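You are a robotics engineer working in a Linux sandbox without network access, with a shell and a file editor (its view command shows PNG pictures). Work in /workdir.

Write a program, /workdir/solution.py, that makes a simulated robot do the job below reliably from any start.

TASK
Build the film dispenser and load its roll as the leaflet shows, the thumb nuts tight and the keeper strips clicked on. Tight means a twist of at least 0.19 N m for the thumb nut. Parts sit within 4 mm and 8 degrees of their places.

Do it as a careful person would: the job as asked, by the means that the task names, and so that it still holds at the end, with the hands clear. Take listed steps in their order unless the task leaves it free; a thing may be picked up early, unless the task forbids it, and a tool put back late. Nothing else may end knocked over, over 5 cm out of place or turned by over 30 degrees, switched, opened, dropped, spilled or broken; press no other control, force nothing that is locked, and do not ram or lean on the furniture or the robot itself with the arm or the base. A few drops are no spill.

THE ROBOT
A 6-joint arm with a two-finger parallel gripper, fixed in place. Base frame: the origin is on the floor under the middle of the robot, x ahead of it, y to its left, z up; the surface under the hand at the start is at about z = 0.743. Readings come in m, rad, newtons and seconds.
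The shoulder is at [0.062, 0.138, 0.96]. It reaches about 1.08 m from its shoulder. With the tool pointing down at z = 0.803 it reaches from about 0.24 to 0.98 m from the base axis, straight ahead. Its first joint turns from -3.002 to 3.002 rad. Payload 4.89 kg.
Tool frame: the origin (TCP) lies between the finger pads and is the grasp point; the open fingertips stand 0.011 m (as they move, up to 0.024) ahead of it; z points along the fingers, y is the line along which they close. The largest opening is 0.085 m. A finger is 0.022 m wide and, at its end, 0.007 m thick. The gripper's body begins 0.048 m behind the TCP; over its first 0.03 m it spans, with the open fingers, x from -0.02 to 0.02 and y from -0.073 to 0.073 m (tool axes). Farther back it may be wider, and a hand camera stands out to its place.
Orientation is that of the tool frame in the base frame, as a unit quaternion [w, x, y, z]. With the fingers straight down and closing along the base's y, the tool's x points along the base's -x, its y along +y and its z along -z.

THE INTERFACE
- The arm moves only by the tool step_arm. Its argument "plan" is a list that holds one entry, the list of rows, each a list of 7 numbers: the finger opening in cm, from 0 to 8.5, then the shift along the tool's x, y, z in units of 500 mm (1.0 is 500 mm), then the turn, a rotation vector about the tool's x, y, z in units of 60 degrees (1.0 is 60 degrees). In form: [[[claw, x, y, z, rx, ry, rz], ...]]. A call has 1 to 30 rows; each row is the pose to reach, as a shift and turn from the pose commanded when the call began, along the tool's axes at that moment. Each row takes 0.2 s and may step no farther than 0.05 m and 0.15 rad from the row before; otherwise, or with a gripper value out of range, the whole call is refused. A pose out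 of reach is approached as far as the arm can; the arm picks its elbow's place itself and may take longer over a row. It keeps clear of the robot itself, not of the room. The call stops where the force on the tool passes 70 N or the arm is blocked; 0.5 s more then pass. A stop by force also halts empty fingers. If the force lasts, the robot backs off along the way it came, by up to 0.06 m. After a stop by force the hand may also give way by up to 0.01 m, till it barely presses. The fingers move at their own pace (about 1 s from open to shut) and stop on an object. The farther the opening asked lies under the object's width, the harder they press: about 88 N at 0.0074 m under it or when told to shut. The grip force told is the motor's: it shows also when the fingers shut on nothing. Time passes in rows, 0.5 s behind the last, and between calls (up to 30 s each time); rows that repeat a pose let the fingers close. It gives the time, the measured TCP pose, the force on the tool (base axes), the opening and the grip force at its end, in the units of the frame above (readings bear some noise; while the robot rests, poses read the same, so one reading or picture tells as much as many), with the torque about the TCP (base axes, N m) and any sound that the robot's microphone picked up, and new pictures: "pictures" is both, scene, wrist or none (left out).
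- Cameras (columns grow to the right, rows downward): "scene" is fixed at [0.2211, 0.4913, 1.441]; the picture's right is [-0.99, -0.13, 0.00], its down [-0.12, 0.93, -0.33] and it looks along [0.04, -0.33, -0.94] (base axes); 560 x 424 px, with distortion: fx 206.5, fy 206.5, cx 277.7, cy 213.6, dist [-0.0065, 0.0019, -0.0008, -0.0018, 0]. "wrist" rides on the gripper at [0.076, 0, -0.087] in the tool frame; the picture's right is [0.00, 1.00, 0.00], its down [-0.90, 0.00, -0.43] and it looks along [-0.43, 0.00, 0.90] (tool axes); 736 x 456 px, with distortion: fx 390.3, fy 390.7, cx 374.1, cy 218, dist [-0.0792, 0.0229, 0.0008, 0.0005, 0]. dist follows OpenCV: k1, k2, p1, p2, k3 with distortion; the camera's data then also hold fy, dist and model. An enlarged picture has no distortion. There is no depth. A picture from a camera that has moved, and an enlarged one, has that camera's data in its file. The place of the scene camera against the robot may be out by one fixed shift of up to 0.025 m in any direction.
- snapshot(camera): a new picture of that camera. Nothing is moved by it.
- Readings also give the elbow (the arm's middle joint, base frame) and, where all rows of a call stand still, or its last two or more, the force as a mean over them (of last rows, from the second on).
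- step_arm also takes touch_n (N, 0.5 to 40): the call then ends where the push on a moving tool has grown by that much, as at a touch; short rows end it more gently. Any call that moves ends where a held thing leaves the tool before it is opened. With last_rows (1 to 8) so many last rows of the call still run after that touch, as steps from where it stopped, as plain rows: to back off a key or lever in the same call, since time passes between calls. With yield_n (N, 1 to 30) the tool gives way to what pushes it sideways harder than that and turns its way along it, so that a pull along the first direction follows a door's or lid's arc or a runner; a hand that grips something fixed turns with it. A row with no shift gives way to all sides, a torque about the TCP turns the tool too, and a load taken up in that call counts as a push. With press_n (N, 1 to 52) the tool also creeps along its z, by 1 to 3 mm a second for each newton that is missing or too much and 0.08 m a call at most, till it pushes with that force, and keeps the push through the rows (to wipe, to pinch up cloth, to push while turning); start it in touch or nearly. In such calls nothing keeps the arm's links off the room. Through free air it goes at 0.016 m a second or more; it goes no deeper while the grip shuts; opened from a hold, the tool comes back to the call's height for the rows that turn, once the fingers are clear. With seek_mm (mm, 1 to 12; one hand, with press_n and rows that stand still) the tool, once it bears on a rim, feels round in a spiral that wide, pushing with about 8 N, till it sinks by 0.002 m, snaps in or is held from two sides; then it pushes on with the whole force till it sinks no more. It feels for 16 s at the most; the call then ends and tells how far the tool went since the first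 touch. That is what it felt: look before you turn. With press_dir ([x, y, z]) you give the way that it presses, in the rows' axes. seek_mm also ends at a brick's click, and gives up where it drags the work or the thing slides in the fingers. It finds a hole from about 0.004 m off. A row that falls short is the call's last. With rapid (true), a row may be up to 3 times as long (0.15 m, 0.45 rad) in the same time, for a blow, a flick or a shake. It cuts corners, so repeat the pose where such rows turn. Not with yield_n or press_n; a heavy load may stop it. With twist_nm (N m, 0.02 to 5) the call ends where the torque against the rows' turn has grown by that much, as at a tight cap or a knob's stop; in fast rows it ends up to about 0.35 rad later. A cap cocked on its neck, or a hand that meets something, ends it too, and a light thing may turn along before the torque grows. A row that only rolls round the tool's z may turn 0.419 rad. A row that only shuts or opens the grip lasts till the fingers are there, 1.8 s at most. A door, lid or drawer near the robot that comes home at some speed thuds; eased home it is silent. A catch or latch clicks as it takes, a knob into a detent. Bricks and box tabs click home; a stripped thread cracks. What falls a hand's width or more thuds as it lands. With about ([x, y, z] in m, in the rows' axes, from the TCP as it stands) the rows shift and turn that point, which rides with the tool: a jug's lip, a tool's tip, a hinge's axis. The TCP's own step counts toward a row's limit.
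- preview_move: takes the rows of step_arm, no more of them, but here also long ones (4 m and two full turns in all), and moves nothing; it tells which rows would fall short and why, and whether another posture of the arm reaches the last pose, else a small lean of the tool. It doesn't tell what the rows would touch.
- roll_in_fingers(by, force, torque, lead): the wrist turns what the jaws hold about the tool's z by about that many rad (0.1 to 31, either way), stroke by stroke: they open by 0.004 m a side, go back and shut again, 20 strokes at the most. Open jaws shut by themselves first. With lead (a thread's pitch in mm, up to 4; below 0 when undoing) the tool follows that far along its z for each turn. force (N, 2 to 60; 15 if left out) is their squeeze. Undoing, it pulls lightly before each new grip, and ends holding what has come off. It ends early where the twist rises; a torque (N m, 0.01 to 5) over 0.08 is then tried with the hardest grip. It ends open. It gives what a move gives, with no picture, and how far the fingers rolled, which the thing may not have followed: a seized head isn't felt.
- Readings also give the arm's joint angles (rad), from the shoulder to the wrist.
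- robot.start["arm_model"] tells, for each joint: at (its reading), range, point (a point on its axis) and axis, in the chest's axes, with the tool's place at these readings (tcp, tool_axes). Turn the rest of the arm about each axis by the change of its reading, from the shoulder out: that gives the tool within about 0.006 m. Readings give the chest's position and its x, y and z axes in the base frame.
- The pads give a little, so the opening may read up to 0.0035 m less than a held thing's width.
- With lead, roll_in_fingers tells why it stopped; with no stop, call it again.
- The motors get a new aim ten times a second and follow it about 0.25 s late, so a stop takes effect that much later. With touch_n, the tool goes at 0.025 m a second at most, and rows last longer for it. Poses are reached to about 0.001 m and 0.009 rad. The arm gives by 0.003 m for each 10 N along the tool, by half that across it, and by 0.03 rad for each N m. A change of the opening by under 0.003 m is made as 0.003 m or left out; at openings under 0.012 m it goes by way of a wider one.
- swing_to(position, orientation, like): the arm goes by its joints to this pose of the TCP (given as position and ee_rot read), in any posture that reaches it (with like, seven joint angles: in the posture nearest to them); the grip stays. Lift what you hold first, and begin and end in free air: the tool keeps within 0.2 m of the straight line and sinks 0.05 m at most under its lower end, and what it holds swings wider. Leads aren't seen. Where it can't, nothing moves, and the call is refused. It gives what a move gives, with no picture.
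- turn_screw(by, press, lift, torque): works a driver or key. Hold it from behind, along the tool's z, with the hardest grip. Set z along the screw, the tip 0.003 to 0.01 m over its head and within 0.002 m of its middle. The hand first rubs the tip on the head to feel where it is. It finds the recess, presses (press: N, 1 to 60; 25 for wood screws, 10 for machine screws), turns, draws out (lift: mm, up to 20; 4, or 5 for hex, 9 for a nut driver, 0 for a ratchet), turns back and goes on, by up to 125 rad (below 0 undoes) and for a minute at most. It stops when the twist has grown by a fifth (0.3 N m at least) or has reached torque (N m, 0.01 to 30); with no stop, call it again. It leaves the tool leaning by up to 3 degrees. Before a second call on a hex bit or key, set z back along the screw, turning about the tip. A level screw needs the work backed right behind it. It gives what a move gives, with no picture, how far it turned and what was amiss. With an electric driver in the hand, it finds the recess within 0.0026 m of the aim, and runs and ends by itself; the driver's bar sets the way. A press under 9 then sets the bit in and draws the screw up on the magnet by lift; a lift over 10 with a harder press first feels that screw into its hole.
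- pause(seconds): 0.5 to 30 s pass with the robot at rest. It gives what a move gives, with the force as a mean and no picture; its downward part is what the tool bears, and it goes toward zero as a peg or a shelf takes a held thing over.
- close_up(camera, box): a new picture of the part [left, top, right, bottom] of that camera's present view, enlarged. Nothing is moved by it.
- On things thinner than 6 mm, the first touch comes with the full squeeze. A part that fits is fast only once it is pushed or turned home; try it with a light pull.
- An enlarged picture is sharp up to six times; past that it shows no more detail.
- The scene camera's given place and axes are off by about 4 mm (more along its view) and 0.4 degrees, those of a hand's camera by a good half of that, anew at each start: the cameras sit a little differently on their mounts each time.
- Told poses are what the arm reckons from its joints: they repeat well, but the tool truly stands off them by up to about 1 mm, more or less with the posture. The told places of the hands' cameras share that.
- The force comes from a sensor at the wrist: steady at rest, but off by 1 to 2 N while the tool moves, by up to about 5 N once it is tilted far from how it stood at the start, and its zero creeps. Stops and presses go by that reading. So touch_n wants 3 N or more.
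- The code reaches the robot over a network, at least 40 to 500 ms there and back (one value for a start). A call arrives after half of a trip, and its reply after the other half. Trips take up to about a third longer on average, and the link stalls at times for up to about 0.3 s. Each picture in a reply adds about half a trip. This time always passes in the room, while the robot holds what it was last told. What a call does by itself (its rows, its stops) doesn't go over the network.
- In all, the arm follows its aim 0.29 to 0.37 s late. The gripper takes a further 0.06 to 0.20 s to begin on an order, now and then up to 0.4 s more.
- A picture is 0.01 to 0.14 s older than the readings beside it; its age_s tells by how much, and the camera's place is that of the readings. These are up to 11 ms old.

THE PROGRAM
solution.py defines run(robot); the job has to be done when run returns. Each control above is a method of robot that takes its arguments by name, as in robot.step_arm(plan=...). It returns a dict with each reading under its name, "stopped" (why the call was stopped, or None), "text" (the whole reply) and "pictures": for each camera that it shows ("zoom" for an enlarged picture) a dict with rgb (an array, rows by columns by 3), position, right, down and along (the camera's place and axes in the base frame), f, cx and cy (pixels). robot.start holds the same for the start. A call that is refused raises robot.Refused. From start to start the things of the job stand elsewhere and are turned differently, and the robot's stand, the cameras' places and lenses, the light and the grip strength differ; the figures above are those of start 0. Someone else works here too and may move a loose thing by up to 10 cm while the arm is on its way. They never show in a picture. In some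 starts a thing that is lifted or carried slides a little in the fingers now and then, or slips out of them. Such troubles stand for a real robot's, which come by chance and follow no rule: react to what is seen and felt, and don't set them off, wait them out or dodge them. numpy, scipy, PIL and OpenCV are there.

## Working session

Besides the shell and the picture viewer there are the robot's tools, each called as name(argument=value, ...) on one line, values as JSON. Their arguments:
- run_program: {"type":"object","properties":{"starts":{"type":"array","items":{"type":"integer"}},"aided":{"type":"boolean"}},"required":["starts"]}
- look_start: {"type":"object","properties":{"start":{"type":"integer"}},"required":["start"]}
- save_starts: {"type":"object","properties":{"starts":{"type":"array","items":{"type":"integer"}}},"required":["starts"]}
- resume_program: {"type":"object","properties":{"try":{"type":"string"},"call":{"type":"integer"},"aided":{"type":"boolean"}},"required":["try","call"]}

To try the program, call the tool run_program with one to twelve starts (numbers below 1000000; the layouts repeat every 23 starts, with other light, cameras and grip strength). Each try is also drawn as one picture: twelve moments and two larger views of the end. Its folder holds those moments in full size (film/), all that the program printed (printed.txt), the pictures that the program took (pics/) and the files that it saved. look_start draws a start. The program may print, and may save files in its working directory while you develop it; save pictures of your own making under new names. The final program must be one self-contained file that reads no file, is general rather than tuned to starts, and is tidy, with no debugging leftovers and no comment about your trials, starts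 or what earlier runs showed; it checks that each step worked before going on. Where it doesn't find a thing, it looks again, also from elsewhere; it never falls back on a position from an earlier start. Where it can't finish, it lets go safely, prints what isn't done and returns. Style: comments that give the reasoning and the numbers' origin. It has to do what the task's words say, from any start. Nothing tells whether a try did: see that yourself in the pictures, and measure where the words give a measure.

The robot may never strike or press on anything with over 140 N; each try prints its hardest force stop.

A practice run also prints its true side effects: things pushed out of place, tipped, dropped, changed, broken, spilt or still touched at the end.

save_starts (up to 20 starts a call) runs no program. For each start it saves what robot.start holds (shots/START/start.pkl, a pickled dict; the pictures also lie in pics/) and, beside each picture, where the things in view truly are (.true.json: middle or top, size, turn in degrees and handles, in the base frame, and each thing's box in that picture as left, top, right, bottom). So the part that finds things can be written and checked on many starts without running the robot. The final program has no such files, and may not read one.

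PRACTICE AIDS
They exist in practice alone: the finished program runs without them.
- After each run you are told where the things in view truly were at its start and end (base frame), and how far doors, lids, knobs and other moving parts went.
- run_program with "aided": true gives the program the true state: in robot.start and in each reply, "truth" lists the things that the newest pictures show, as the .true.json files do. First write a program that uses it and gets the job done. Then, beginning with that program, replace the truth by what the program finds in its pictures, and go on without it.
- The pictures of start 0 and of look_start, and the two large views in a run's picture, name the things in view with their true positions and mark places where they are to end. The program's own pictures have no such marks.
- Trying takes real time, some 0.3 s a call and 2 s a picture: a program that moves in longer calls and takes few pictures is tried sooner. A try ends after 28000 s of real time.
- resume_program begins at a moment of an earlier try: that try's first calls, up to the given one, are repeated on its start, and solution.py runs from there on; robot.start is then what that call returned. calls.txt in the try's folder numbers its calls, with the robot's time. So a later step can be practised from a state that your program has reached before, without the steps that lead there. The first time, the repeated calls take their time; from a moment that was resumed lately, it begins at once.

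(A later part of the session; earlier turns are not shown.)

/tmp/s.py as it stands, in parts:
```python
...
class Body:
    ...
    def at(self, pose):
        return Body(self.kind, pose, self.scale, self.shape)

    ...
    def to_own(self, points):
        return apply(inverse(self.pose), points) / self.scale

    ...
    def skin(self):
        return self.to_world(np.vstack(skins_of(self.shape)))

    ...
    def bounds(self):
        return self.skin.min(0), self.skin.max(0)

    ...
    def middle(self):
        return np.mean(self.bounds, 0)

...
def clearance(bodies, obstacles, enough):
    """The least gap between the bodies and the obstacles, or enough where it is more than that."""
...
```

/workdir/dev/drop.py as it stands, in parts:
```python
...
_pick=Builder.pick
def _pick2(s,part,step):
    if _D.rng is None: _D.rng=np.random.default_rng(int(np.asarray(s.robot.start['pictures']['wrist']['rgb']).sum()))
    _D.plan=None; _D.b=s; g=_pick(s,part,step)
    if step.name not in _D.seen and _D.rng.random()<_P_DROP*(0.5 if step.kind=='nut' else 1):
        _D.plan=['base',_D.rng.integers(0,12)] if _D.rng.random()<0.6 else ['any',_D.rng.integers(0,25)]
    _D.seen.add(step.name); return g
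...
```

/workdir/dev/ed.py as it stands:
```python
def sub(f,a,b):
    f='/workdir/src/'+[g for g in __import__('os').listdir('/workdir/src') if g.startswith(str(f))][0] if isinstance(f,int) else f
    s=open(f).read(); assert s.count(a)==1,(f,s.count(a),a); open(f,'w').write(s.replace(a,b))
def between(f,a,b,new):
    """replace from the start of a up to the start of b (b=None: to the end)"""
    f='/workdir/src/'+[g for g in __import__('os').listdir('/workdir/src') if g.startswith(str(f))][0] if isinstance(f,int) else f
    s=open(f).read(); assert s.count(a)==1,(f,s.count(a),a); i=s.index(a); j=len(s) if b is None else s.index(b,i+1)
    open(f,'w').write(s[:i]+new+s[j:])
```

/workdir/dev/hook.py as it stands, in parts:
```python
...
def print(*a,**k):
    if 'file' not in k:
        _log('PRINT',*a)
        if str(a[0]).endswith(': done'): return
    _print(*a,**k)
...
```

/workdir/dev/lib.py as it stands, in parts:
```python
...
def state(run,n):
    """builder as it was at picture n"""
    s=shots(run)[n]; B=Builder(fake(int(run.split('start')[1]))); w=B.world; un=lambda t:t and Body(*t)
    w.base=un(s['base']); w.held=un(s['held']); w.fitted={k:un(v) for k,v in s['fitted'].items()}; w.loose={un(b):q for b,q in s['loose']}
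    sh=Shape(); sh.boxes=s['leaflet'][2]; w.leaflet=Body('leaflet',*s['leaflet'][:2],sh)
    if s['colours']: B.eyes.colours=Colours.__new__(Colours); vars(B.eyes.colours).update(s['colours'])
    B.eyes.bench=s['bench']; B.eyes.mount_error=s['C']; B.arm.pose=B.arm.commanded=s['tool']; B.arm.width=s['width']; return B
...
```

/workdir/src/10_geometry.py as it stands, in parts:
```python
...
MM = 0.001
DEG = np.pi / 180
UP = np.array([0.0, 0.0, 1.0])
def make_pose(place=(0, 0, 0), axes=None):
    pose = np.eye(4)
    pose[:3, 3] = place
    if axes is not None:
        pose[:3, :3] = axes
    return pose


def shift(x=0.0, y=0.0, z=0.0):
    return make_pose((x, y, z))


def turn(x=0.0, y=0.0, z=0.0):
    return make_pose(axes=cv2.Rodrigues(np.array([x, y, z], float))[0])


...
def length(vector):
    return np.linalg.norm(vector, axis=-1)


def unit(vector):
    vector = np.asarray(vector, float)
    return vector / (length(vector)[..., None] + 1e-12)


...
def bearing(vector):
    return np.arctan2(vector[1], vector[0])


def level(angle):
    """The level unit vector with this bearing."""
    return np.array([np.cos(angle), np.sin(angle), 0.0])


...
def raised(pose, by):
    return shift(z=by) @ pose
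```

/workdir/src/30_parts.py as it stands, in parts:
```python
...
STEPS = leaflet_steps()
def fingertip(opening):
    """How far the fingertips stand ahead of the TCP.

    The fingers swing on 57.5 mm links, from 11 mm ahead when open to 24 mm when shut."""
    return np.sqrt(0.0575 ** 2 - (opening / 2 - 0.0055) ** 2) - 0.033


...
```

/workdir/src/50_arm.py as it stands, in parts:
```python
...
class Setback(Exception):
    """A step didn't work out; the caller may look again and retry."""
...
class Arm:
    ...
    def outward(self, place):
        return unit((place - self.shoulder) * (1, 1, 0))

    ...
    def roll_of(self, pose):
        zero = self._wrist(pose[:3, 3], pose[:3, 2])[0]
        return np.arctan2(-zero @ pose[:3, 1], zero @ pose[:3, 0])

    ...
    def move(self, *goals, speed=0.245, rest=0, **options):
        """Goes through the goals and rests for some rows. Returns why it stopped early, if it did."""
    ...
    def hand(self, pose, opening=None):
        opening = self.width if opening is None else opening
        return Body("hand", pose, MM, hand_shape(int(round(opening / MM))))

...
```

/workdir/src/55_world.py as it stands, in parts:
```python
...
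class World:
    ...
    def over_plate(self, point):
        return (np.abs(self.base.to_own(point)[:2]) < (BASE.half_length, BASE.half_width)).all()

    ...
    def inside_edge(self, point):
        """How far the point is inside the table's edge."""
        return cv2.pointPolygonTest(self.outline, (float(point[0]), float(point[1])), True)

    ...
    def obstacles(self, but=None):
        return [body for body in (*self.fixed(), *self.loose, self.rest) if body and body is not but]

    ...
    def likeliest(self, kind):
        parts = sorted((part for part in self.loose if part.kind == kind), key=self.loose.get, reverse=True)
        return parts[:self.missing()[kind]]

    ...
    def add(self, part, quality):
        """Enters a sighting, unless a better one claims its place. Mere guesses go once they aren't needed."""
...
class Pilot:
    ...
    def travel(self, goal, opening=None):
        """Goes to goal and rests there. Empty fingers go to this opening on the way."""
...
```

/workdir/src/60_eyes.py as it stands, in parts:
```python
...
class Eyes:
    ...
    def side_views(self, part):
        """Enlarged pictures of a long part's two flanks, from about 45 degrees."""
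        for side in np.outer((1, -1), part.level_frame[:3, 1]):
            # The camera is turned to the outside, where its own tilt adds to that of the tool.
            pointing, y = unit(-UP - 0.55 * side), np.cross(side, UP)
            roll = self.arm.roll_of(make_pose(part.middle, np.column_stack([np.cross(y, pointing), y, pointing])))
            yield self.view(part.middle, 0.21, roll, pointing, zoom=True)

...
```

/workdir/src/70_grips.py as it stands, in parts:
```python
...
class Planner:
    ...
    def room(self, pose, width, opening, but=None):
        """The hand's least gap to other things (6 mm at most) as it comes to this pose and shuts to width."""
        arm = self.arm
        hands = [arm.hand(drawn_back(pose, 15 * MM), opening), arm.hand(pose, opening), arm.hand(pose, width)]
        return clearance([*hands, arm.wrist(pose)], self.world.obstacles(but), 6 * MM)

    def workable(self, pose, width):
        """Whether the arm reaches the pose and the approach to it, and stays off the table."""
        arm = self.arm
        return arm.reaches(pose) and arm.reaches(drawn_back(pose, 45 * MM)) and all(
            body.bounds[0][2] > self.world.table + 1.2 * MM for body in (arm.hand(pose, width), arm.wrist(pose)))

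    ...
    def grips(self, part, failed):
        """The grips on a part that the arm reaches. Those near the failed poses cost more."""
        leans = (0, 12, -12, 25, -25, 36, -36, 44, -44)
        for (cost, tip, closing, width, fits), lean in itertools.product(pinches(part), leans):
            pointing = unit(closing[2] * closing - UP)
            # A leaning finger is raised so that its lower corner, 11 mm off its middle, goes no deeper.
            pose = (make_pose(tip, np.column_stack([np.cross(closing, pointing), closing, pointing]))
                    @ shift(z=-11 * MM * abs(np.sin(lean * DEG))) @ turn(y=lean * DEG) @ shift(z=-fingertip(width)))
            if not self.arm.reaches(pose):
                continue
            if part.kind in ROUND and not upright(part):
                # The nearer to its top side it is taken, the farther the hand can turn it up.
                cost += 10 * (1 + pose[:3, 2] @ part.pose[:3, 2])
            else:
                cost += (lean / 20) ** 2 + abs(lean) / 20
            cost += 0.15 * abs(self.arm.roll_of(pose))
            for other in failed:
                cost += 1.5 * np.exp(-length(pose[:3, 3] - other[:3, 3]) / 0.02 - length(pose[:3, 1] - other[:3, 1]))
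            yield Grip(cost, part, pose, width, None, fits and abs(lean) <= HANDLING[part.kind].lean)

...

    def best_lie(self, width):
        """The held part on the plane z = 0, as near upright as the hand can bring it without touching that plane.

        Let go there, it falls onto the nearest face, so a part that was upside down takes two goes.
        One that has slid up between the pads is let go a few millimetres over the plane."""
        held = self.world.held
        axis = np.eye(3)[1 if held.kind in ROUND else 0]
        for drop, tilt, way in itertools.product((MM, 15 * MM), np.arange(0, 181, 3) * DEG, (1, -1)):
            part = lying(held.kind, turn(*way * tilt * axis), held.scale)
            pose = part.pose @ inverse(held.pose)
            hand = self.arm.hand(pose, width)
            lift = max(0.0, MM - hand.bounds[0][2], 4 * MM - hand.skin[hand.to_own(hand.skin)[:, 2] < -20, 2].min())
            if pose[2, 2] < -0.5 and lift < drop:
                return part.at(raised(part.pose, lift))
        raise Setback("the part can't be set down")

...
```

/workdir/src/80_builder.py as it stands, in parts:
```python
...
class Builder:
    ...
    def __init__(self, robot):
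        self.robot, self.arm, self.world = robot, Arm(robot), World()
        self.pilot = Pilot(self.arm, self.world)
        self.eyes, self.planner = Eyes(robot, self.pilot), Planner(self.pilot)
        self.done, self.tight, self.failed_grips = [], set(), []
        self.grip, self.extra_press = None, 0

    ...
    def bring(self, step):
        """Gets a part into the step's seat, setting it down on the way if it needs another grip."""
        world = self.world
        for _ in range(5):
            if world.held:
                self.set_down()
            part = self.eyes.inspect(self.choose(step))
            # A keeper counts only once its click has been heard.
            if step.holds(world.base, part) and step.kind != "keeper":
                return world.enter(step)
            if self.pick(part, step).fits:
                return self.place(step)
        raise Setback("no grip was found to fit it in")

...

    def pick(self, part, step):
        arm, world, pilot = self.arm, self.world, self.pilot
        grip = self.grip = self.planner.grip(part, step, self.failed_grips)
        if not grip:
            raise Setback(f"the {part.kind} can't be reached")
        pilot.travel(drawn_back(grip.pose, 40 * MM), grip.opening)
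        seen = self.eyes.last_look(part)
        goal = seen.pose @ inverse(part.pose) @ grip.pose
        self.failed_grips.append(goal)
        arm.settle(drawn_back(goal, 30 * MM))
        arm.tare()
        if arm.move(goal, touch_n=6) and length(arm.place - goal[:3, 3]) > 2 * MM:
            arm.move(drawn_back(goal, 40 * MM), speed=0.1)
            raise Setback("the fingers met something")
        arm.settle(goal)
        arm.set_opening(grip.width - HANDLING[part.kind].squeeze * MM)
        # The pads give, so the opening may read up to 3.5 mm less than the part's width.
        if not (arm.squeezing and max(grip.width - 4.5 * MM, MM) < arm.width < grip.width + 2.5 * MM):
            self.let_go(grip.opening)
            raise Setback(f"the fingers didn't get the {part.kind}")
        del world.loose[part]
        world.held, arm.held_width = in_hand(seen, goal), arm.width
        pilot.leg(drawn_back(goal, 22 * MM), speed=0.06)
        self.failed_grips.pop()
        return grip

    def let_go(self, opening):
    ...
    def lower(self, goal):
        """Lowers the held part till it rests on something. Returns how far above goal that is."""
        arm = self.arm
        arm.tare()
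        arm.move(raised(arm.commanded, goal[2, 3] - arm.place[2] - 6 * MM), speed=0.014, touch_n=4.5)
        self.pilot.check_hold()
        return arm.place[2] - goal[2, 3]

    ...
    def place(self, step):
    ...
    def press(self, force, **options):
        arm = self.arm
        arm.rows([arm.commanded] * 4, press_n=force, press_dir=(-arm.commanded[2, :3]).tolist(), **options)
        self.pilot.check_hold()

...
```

View /workdir/pics/m.png

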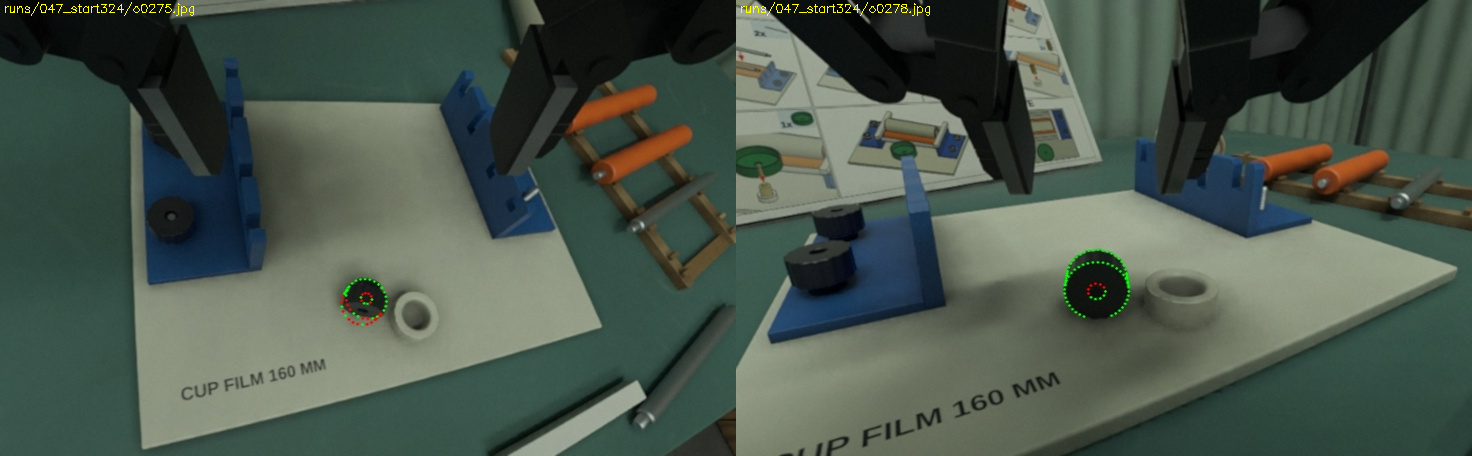

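```bash
cd /workdir; cat > /tmp/e.py <<'E'
exec(open('/workdir/dev/ed.py').read())
sub(70,'''    def best_lie(self, width):''','''    def touches(self, part):
        """The tool's poses that rest the shut fingertips on a part, square to the base's walls."""
        near = part.skin[length((part.skin - part.middle)[:, :2]) < 9 * MM]
        top = np.array([*part.middle[:2], max(near[:, 2], default=part.middle[2])])
        for lean, aside, quarters in itertools.product((0, 0.3, 0.6), (0, 7 * MM, -7 * MM), range(4)):
            pointing = unit(lean * self.arm.outward(top) - UP)
            x = unit(np.cross(level(bearing(self.world.base.pose[:3, 0]) + quarters * np.pi / 2), pointing))
            pose = make_pose(top, np.column_stack([x, np.cross(pointing, x), pointing])) @ shift(aside, 0, -fingertip(0))
            yield raised(pose, top[2] - self.arm.hand(pose, 0).bounds[0][2])

    def dragging(self, part, step):
        """The tool's poses at both ends of the stroke that drags a part to where it is best gripped."""
        arm, world, strokes = self.arm, self.world, []

        def gap(body, by=MM):
            return clearance([body.at(raised(body.pose, 3 * MM))], world.obstacles(), by)

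        headings = [bearing(world.base.pose[:3, 0]) + eighths * np.pi / 4 for eighths in range(8)]
        for heading, distance in itertools.product(headings, (25 * MM, 45 * MM)):
            moves = [shift(*share * distance * level(heading)) for share in np.linspace(0, 1, 6)]
            moved = part.moved(moves[-1])
            if world.inside_edge(moved.middle) < 0.05 or min(gap(part.moved(move)) for move in moves) < gap(part) - 2 * MM:
                continue
            for pose in self.touches(part):
                if (self.workable(pose, 0) and self.workable(moves[-1] @ pose, 0)
                        and all(self.room(move @ pose, 0, 0) > MM for move in moves)):
                    if grip := self.grip(moved, step):
                        strokes.append((grip.cost + distance / 0.05, pose, moves[-1] @ pose))
                    break
        if not strokes:
            raise Setback(f"the {part.kind} can't be got at")
        return min(strokes, key=lambda stroke: stroke[0])[1:]

    def best_lie(self, width):''')
sub(70,'''        arm, world, strokes = self.arm, self.world, []

        def gap(body, by=MM):
            return clearance([body.at(raised(body.pose, 3 * MM))], world.obstacles(), by)
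''','''        world, strokes = self.world, []

        def gap(move):
            return clearance([part.moved(raised(move, 3 * MM))], world.obstacles(), MM)
''')
sub(70,'''min(gap(part.moved(move)) for move in moves) < gap(part) - 2 * MM''','''min(map(gap, moves)) < gap(moves[0]) - 2 * MM''')
sub(70,'''            pose = make_pose(top, np.column_stack([x, np.cross(pointing, x), pointing])) @ shift(aside, 0, -fingertip(0))
''','''            pose = tool_pose(top, closing, pointing) @ shift(aside, 0, -fingertip(0))
''')
sub(70,'''            x = unit(np.cross(level(bearing(self''','''            closing = unit(np.cross(level(bearing(self''')
sub(70,'''            pose = (make_pose(tip, np.column_stack([np.cross(closing, pointing), closing, pointing]))
                    @ shift(z=-11 * MM * abs(np.sin(lean * DEG))) @ turn(y=lean * DEG) @ shift(z=-fingertip(width)))
''','''            pose = (tool_pose(tip, closing, pointing) @ shift(z=-11 * MM * abs(np.sin(lean * DEG)))
                    @ turn(y=lean * DEG) @ shift(z=-fingertip(width)))
''')
sub(60,'''            pointing, y = unit(-UP - 0.55 * side), np.cross(side, UP)
            roll = self.arm.roll_of(make_pose(part.middle, np.column_stack([np.cross(y, pointing), y, pointing])))
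''','''            pointing = unit(-UP - 0.55 * side)
            roll = self.arm.roll_of(tool_pose(part.middle, np.cross(side, UP), pointing))
''')
sub(10,'''def shift(x=0.0''','''def tool_pose(place, closing, pointing):
    return make_pose(place, np.column_stack([np.cross(closing, pointing), closing, pointing]))


def shift(x=0.0''')
sub(80,'''            if self.pick(part, step).fits:
                return self.place(step)
''','''            grip = self.planner.grip(part, step, self.failed_grips)
            if not grip or len(self.failed_grips) >= 2:
                self.drag(part, step)
                continue
            self.pick(grip)
            if grip.fits:
                return self.place(step)
''')
sub(80,'''    def pick(self, part, step):
        arm, world, pilot = self.arm, self.world, self.pilot
        grip = self.grip = self.planner.grip(part, step, self.failed_grips)
        if not grip:
            raise Setback(f"the {part.kind} can't be reached")
''','''    def drag(self, part, step):
        """Draws a part that lies too close to something into the open, with the fingertips resting on it."""
        arm, world = self.arm, self.world
        self.failed_grips = []
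        del world.loose[part]
        start, end = self.planner.dragging(part, step)
        world.add(part.moved(end @ inverse(start)), 0.9)
        self.pilot.travel(raised(start, 20 * MM), 0.0)
        self.lower(start)
        self.press(3)
        stroke = end @ inverse(start) @ arm.commanded
        arm.move(stroke, speed=0.02, rest=1)
        arm.move(raised(stroke, 45 * MM), speed=0.08)

    def pick(self, grip):
        arm, world, pilot, part, self.grip = self.arm, self.world, self.pilot, grip.part, grip
''')
sub(80,'''        self.failed_grips.pop()
        return grip
''','''        self.failed_grips = []
''')
sub('/workdir/dev/drop.py','def _pick2(s,part,step):\n','def _pick2(s,grip):\n    step=[t for t in STEPS if t not in s.done][0]\n')
sub('/workdir/dev/drop.py','_pick(s,part,step)','_pick(s,grip)')
E
python3 /tmp/e.py; grep -n '.\{121,\}' src/*.py; cat dev/mkr.sh dev/nuttest.py; cat > /tmp/a.py <<'E'
exec(open('/workdir/dev/lib.py').read())
for run,nm in (('047_start324','rear right nut'),('036_start243','left keeper')):
    L=[int(l[1:].split()[0]) for l in open(f'runs/{run}/log.txt') if 'last_look' in l]
    B=state(run,L[-1]); w=B.world; w.outline=np.array([[0,-1],[2,-1],[2,1],[0,1]],np.float32)
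    step=[s for s in STEPS if s.name==nm][0]; p=[p for p in w.likeliest(step.kind) if w.over_plate(p.middle)][0]; del w.loose[p]
    t=time.time(); a,b=B.planner.dragging(p,step); print(run,L[-6:],w.base.to_own(p.middle),w.base.to_own(a[:3,3]),w.base.to_own(b[:3,3]),time.time()-t,B.planner.grip(p.moved(b@inverse(a)),step).cost)
E
python3 /tmp/a.py
```

```text
# usage: mkr.sh test.py run n : state of that run at picture n is embedded
cd /workdir; cat src/*.py dev/hook.py $1 > solution.py
python3 - $2 $3 >> solution.py <<'P'
import pickle,sys,base64
S=pickle.load(open(f'/workdir/runs/{sys.argv[1]}/shots.pkl','rb')); s=S[max(k for k in S if k<=int(sys.argv[2]))]
print('import base64; _STATE=pickle.loads(base64.b64decode(%r))'%base64.b64encode(pickle.dumps(s)))
P
python3 -m py_compile solution.py

def _restore(B):
    s=_STATE; w=B.world; un=lambda t:t and Body(*t)
    w.base=un(s['base']); w.held=None; w.fitted={k:un(v) for k,v in s['fitted'].items()}; w.loose={un(b):q for b,q in s['loose']}
    sh=Shape(); sh.boxes=s['leaflet'][2]; w.leaflet=Body('leaflet',*s['leaflet'][:2],sh)
    B.eyes.colours=Colours.__new__(Colours); vars(B.eyes.colours).update(s['colours'])
    B.eyes.bench=s['bench']; B.eyes.mount_error=s['C']
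def _run(robot):
    robot.start["pictures"]=robot.snapshot(camera="wrist")["pictures"]
    B=Builder(robot); _restore(B); arm=B.arm; w=B.world
    step=min((s for s in STEPS if s.kind=='nut'),key=lambda s:length(s.seat(w.base).place-arm.place)); w.enter(step); seat=step.seat(w.base)
    def tell(tag):
        T=_S.truth; n=min((t for t in T if t['name']=='thumb nut'),key=lambda t:length(seat.place-t['centre']),default=None)
        print(tag,'twist %.2f'%arm.twist,'F %.0f'%arm.force[2],'z %.1f'%(arm.place[2]*1000),'tool %.0f'%(bearing(arm.pose[:3,0])/DEG),'nut',n and n['yaw'],'base',[t['yaw'] for t in T if t['name']=='dispenser base'],'%.1f'%(bearing(w.base.pose[:3,0])/DEG))
    width=2*NUT.radius*seat.scale
    pose=arm.pose_with(seat.place+(8*seat.scale+fingertip(width))*UP,-UP,arm.roll_of(arm.pose))
    arm.set_opening(width+7*MM); arm.settle(pose); arm.tare()
    print(B.spin_down(pose,width)); B.eyes.base_turn(seat.pose); tell('spun')
    for k in range(22):
        arm.rows([arm.commanded @ turn(z=0.07)] * 4, press_n=20); B.eyes.base_turn(seat.pose); tell(k); print('    ',[(arm.rows([arm.commanded]),round(arm.twist,2))[1] for _ in range(5)] if k%2 else '',arm.sounds)
    arm.set_opening(width+7*MM); B.eyes.look(); tell('open')
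047_start324 [314, 328, 342, 356, 370, 384] [-29.09  -53.664  21.092] [-29.07  -53.695  56.91 ] [-29.07  -78.469  56.888] 1.110654592514038 7.054770029857455
036_start243 [632, 661, 678, 695, 715, 732] [-104.031   27.815   19.725] [-104.291   27.816   49.989] [-104.291   52.898   49.989] 5.44587779045105 14.379685261864646
```

```bash
cd /workdir; ls; wc -l src/*; cat dev/mk.sh dev/mkr.sh; cat dev/nuttest.py; ls runs | tail -15
```

```text
__pycache__
dev
dump.py
log.txt
pics
runs
shots
solution.py
src
start0
    25 src/00_head.py
    72 src/10_geometry.py
   177 src/20_shapes.py
   217 src/30_parts.py
   222 src/40_camera.py
   383 src/45_finding.py
   180 src/50_arm.py
   166 src/55_world.py
   322 src/60_eyes.py
   229 src/70_grips.py
   305 src/80_builder.py
  2298 total
cd /workdir; cat src/*.py dev/hook.py $1 > solution.py; python3 -m py_compile solution.py
# usage: mkr.sh test.py run n : state of that run at picture n is embedded
cd /workdir; cat src/*.py dev/hook.py $1 > solution.py
python3 - $2 $3 >> solution.py <<'P'
import pickle,sys,base64
S=pickle.load(open(f'/workdir/runs/{sys.argv[1]}/shots.pkl','rb')); s=S[max(k for k in S if k<=int(sys.argv[2]))]
print('import base64; _STATE=pickle.loads(base64.b64decode(%r))'%base64.b64encode(pickle.dumps(s)))
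P
python3 -m py_compile solution.py

def _restore(B):
    s=_STATE; w=B.world; un=lambda t:t and Body(*t)
    w.base=un(s['base']); w.held=None; w.fitted={k:un(v) for k,v in s['fitted'].items()}; w.loose={un(b):q for b,q in s['loose']}
    sh=Shape(); sh.boxes=s['leaflet'][2]; w.leaflet=Body('leaflet',*s['leaflet'][:2],sh)
    B.eyes.colours=Colours.__new__(Colours); vars(B.eyes.colours).update(s['colours'])
    B.eyes.bench=s['bench']; B.eyes.mount_error=s['C']
def _run(robot):
    robot.start["pictures"]=robot.snapshot(camera="wrist")["pictures"]
    B=Builder(robot); _restore(B); arm=B.arm; w=B.world
    step=min((s for s in STEPS if s.kind=='nut'),key=lambda s:length(s.seat(w.base).place-arm.place)); w.enter(step); seat=step.seat(w.base)
    def tell(tag):
        T=_S.truth; n=min((t for t in T if t['name']=='thumb nut'),key=lambda t:length(seat.place-t['centre']),default=None)
        print(tag,'twist %.2f'%arm.twist,'F %.0f'%arm.force[2],'z %.1f'%(arm.place[2]*1000),'tool %.0f'%(bearing(arm.pose[:3,0])/DEG),'nut',n and n['yaw'],'base',[t['yaw'] for t in T if t['name']=='dispenser base'],'%.1f'%(bearing(w.base.pose[:3,0])/DEG))
    width=2*NUT.radius*seat.scale
    pose=arm.pose_with(seat.place+(8*seat.scale+fingertip(width))*UP,-UP,arm.roll_of(arm.pose))
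    arm.set_opening(width+7*MM); arm.settle(pose); arm.tare()
    print(B.spin_down(pose,width)); B.eyes.base_turn(seat.pose); tell('spun')
    for k in range(22):
        arm.rows([arm.commanded @ turn(z=0.07)] * 4, press_n=20); B.eyes.base_turn(seat.pose); tell(k); print('    ',[(arm.rows([arm.commanded]),round(arm.twist,2))[1] for _ in range(5)] if k%2 else '',arm.sounds)
    arm.set_opening(width+7*MM); B.eyes.look(); tell('open')
043_start320
043_start321
044_start314
045_start314
046_start321
047_start312
047_start314
047_start322
047_start324
047_start325
047_start326
047_start328
047_start329
047_start335
047_start358
```

```bash
cd /workdir; cat src/80_builder.py
```

```text
# --------------------------------------------------------------------------
# Building.
# --------------------------------------------------------------------------

TIGHT = 0.19  # N m, as the task asks
STROKE = 5.2  # rad that a nut is turned in one grip, most of the last joint's range


class Builder:
    ATTEMPTS = 10

    def __init__(self, robot):
        self.robot, self.arm, self.world = robot, Arm(robot), World()
        self.pilot = Pilot(self.arm, self.world)
        self.eyes, self.planner = Eyes(robot, self.pilot), Planner(self.pilot)
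        self.done, self.tight, self.failed_grips = [], set(), []
        self.grip, self.extra_press = None, 0

    def build(self):
        self.persist("looking round", self.eyes.set_up)
        # Later work may disturb earlier work, so it is checked before the keepers lock it in, and at the end.
        locking = [step.kind for step in STEPS].index("keeper")
        for stage in (STEPS[:locking], STEPS[locking:]):
            for step in stage:
                self.complete(step)
            pictures = self.persist("checking", lambda: list(self.eyes.views_along_slots(self.world.base.middle, 0.38)))
            for step in stage:
                if {self.eyes.sees_fitted(step, picture) for picture in pictures} - {None} == {False}:
                    self.done.remove(step)
                    self.complete(step)

    def complete(self, step):
        self.failed_grips = []
        self.persist(step.name, functools.partial(self.do, step))
        self.done.append(step)
        print(f"{step.name}: done")

    def persist(self, name, action):
        lost = None
        for _ in range(self.ATTEMPTS):
            try:
                if lost:
                    part, lost = lost, None
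                    self.eyes.search(part.kind, part.middle)
                return action()
            except (Setback, self.robot.Refused) as setback:
                print(f"{name}: {setback}")
                lost = setback.part if isinstance(setback, Lost) else None
        raise Setback(f"{name}: giving up")

    def do(self, step):
        world = self.world
        if step.name not in world.fitted:
            self.bring(step)
        if step.kind == "nut" and step not in self.tight and self.screw_down(step):
            self.tight.add(step)
        pictures = self.eyes.views_along_slots(step.seat(world.base).middle, 0.33 if step.kind in RODS else 0.26)
        if not any(self.eyes.sees_fitted(step, picture) for picture in pictures):
            self.tight.discard(step)
            world.add(world.fitted.pop(step.name).moved(world.base.pose), 1.0)
            raise Setback("it doesn't seem to be in its place")
        if step.kind == "nut" and step not in self.tight:
            raise Setback("it didn't get tight")

    def bring(self, step):
        """Gets a part into the step's seat, setting it down on the way if it needs another grip."""
        world = self.world
        for _ in range(5):
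            if world.held:
                self.set_down()
            part = self.eyes.inspect(self.choose(step))
            # A keeper counts only once its click has been heard.
            if step.holds(world.base, part) and step.kind != "keeper":
                return world.enter(step)
            grip = self.planner.grip(part, step, self.failed_grips)
            if not grip or len(self.failed_grips) >= 2:
                self.drag(part, step)
                continue
            self.pick(grip)
            if grip.fits:
                return self.place(step)
        raise Setback("no grip was found to fit it in")

    # ---- Taking and leaving parts ----

    def choose(self, step):
        """The part to take: one that has fallen on the base and is in the way, or else the easiest."""
        world = self.world
        if not world.likeliest(step.kind):
            self.eyes.search(step.kind, world.base.place)
        parts = world.likeliest(step.kind)
        if not parts:
            self.eyes.false_leads.clear()
            raise Setback(f"no {step.kind} was found")
        parts = [part for part in parts if world.over_plate(part.middle)] or parts
        grips = [grip for part in parts if (grip := self.planner.grip(part, step, self.failed_grips))]
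        return min(grips, key=lambda grip: grip.cost).part if grips else parts[0]

    def drag(self, part, step):
        """Draws a part that lies too close to something into the open, with the fingertips resting on it."""
        arm, world = self.arm, self.world
        self.failed_grips = []
        del world.loose[part]
        start, end = self.planner.dragging(part, step)
        world.add(part.moved(end @ inverse(start)), 0.9)
        self.pilot.travel(raised(start, 20 * MM), 0.0)
        self.lower(start)
        self.press(3)
        stroke = end @ inverse(start) @ arm.commanded
        arm.move(stroke, speed=0.02, rest=1)
        arm.move(raised(stroke, 45 * MM), speed=0.08)

    def pick(self, grip):
        arm, world, pilot, part, self.grip = self.arm, self.world, self.pilot, grip.part, grip
        pilot.travel(drawn_back(grip.pose, 40 * MM), grip.opening)
        seen = self.eyes.last_look(part)
        goal = seen.pose @ inverse(part.pose) @ grip.pose
        self.failed_grips.append(goal)
        arm.settle(drawn_back(goal, 30 * MM))
        arm.tare()
        if arm.move(goal, touch_n=6) and length(arm.place - goal[:3, 3]) > 2 * MM:
            arm.move(drawn_back(goal, 40 * MM), speed=0.1)
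            raise Setback("the fingers met something")
        arm.settle(goal)
        arm.set_opening(grip.width - HANDLING[part.kind].squeeze * MM)
        # The pads give, so the opening may read up to 3.5 mm less than the part's width.
        if not (arm.squeezing and max(grip.width - 4.5 * MM, MM) < arm.width < grip.width + 2.5 * MM):
            self.let_go(grip.opening)
            raise Setback(f"the fingers didn't get the {part.kind}")
        del world.loose[part]
        world.held, arm.held_width = in_hand(seen, goal), arm.width
        pilot.leg(drawn_back(goal, 22 * MM), speed=0.06)
        self.failed_grips = []

    def let_go(self, opening):
        arm = self.arm
        self.world.held = None
        arm.set_opening(opening)
        arm.move(drawn_back(arm.commanded, 45 * MM), speed=0.08, rest=1)

    def lower(self, goal):
        """Lowers the held part till it rests on something. Returns how far above goal that is."""
        arm = self.arm
        arm.tare()
        arm.move(raised(arm.commanded, goal[2, 3] - arm.place[2] - 6 * MM), speed=0.014, touch_n=4.5)
        self.pilot.check_hold()
        return arm.place[2] - goal[2, 3]

    def set_down(self):
        """Puts the held part on the table, to be taken anew."""
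        arm, world = self.arm, self.world
        goal = self.planner.setting_down(arm.width)
        self.pilot.travel(raised(goal, 25 * MM))
        self.lower(goal)
        world.add(world.held.moved(goal), 0.9)
        opening = arm.width + 12 * MM
        if abs(goal[2, 1]) > 0.6:
            # The part stands on an edge between slanted pads. Loosened and drawn off level, they tip it over.
            world.held, opening = None, arm.width + 2 * MM
            arm.set_opening(opening)
            arm.move(shift(*-25 * MM * unit(goal[:2, 2])) @ arm.commanded, speed=0.03)
        self.let_go(opening)

    # ---- Fitting parts ----

    def line_up(self, step):
        """Holds the part over its seat and measures both in one picture, so that the camera's errors cancel.

        Returns the tool's pose with the part seated, and the opening for letting go."""
        arm, world, eyes = self.arm, self.world, self.eyes
        above = HANDLING[step.kind].rim * world.base.scale + 15 * MM
        measured, seat = False, step.seat(world.base)
        for _ in range(6):
            placing = self.planner.placing(step, world.held, self.grip.width, arm.roll_of(arm.pose) if measured else 0)
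            if not placing:
                raise Setback("it can't be fitted in this grip")
            goal = seat.pose @ placing[0]
            change = inverse(arm.pose) @ raised(goal, above)
            if measured and length(change[:3, 3]) < 4 * MM and length(rotation_vector(change)) < 0.04:
                return goal, placing[1]
            self.pilot.travel(raised(goal, above))
            picture = eyes.look()
            held = eyes.locate_held(picture)
            measured = eyes.locate_base(picture, [held])
            if not measured:
                eyes.find_base_again()
            seat = eyes.locate_seat(step, picture, held) if measured else step.seat(world.base)
        raise Setback("it could not be lined up")

    def place(self, step):
        arm, world, how = self.arm, self.world, HANDLING[step.kind]
        scale = world.base.scale
        for _ in range(3):
            goal, opening = self.line_up(step)
            arm.settle(raised(goal, how.rim * scale + 4 * MM))
            arm.sounds.clear()
            short = self.lower(goal)
            if self.seat(step, goal, short):
                world.enter(step)
                self.let_go(opening)
                return
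            self.pilot.leg(raised(goal, how.rim * scale + 15 * MM), speed=0.05)
        raise Setback("it didn't go into its place")

    def press(self, force, **options):
        arm = self.arm
        arm.rows([arm.commanded] * 4, press_n=force, press_dir=(-arm.commanded[2, :3]).tolist(), **options)
        self.pilot.check_hold()

    def seat(self, step, goal, short):
        """Brings a part home from where it has touched down. Returns whether it went in."""
        arm, how, scale = self.arm, HANDLING[step.kind], self.world.base.scale
        if step.kind == "keeper":
            for force in (12, 26, 40, HARDEST_PRESS):
                self.press(force)
                if any("snap" in sound for sound in arm.sounds):
                    return True
            return False
        # A rod droops in the fingers, so its far end touches down early; on a slot's rim it stops 13 mm short.
        found = 8 * MM if step.kind in RODS else how.rest * scale + min(6 * MM, 0.55 * (how.rim - how.rest) * scale)
        if short > found:
            self.press(8, seek_mm=3)
        if step.kind in ("post", "dish"):
            self.press(14)
        return arm.place[2] - goal[2, 3] < found

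    def screw_down(self, step):
        """Screws a nut home. Returns whether it ends tight and right down on its cheek."""
        arm, seat = self.arm, step.seat(self.world.base)
        width, top = 2 * NUT.radius * seat.scale, seat.to_world((0, 0, NUT.top))
        # At this height the fingers hold the knurl all the way down.
        pose = arm.pose_with(seat.place + (8 * seat.scale + fingertip(width)) * UP, -UP, -STROKE / 2)
        self.pilot.travel(raised(pose, 30 * MM), width + 9 * MM)
        arm.tare()
        tight = not arm.move(pose, touch_n=6) and self.spin_down(pose, width) and self.tighten(seat)
        self.let_go(width + 9 * MM)
        return tight and self.eyes.feel(top)[2] < top[2] + 2.5 * MM

    def spin_down(self, pose, width):
        """Spins the nut down in a light grip, which slips before it could strip the thread.

        A light press meanwhile makes the thread take. Returns whether the nut is then held firmly."""
        arm = self.arm
        arm.settle(pose)
        place = arm.commanded[:3, 3]
        # The thread takes about 8 strokes; after 11, the nut must be slipping in the fingers.
        for _ in range(11):
            if not self.regrip(place, -STROKE / 2, width, 3 * MM):
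                return False
            if arm.send(arm.rolling(STROKE / 2, 0.25, arm.commanded[:3, 3]), twist_nm=0.12, press_n=6):
                break
        return self.regrip(place, -1.0, width, 7.5 * MM)

    def regrip(self, place, roll, width, squeeze):
        """Opens the fingers, turns them back to roll and shuts them. Returns whether they hold the nut squarely."""
        arm = self.arm
        steps = [np.zeros(6), *arm.rolling(roll, 0.4, place)]
        openings = [width + 7 * MM] * len(steps) + [width - squeeze] * 2
        stopped = arm.send(steps + steps[-1:] * 2, openings, twist_nm=0.2)
        return not stopped and arm.squeezing and abs(arm.width - width) < 2 * MM

    def tighten(self, seat):
        """Turns the nut on in steps of 4 degrees till it is tight. Returns whether it is.

        The twist wavers as the knurl works in the pads, so three readings are averaged, and once they
        pass the mark, four more steps add about 0.15 N m. Only friction holds the light base, so the
        hand presses it on the table as hard as the grip allows, and harder if it still turns along."""
        arm = self.arm
        height, force, twists, steps_past_mark = arm.place[2], 0.35 * arm.grip_force, [0.0, 0.0], 0
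        while steps_past_mark <= 4 and len(twists) < 26 and arm.squeezing and arm.place[2] > height - 6 * MM:
            arm.rows([arm.commanded @ turn(z=4 * DEG)] * 4, press_n=min(force + self.extra_press, HARDEST_PRESS))
            twists.append(arm.twist)
            if steps_past_mark or np.mean(twists[-3:]) > 1.15 * TIGHT:
                steps_past_mark += 1
            if self.eyes.base_turn(seat.pose) > 1.5 * DEG:
                if steps_past_mark or force + self.extra_press >= HARDEST_PRESS:
                    break
                self.extra_press += 10
        return steps_past_mark > 0

    def leave_held(self):
        """Leaves the held part on whatever is under it, for want of a better spot."""
        self.arm.move(raised(self.arm.commanded, -self.pilot.height(self.arm.commanded)), touch_n=5)
        self.let_go(self.arm.width + 12 * MM)

    def stand_clear(self):
        """Empties the hand and takes it up, well over the dispenser's 0.1 m."""
        arm, pilot = self.arm, self.pilot
        for empty_hand in (self.set_down, self.leave_held):
            if self.world.held:
                with contextlib.suppress(Setback, self.robot.Refused):
                    empty_hand()
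        arm.move(pilot.at_height(arm.commanded, max(pilot.height(arm.commanded), 0.16)), speed=0.12)


def run(robot):
    builder = Builder(robot)
    try:
        builder.build()
    except Setback as setback:
        print(setback)
    finally:
        left = [step.name for step in STEPS if step not in builder.done]
        print("Not done: " + ", ".join(left) if left else "The dispenser is built and loaded.")
        builder.stand_clear()
```

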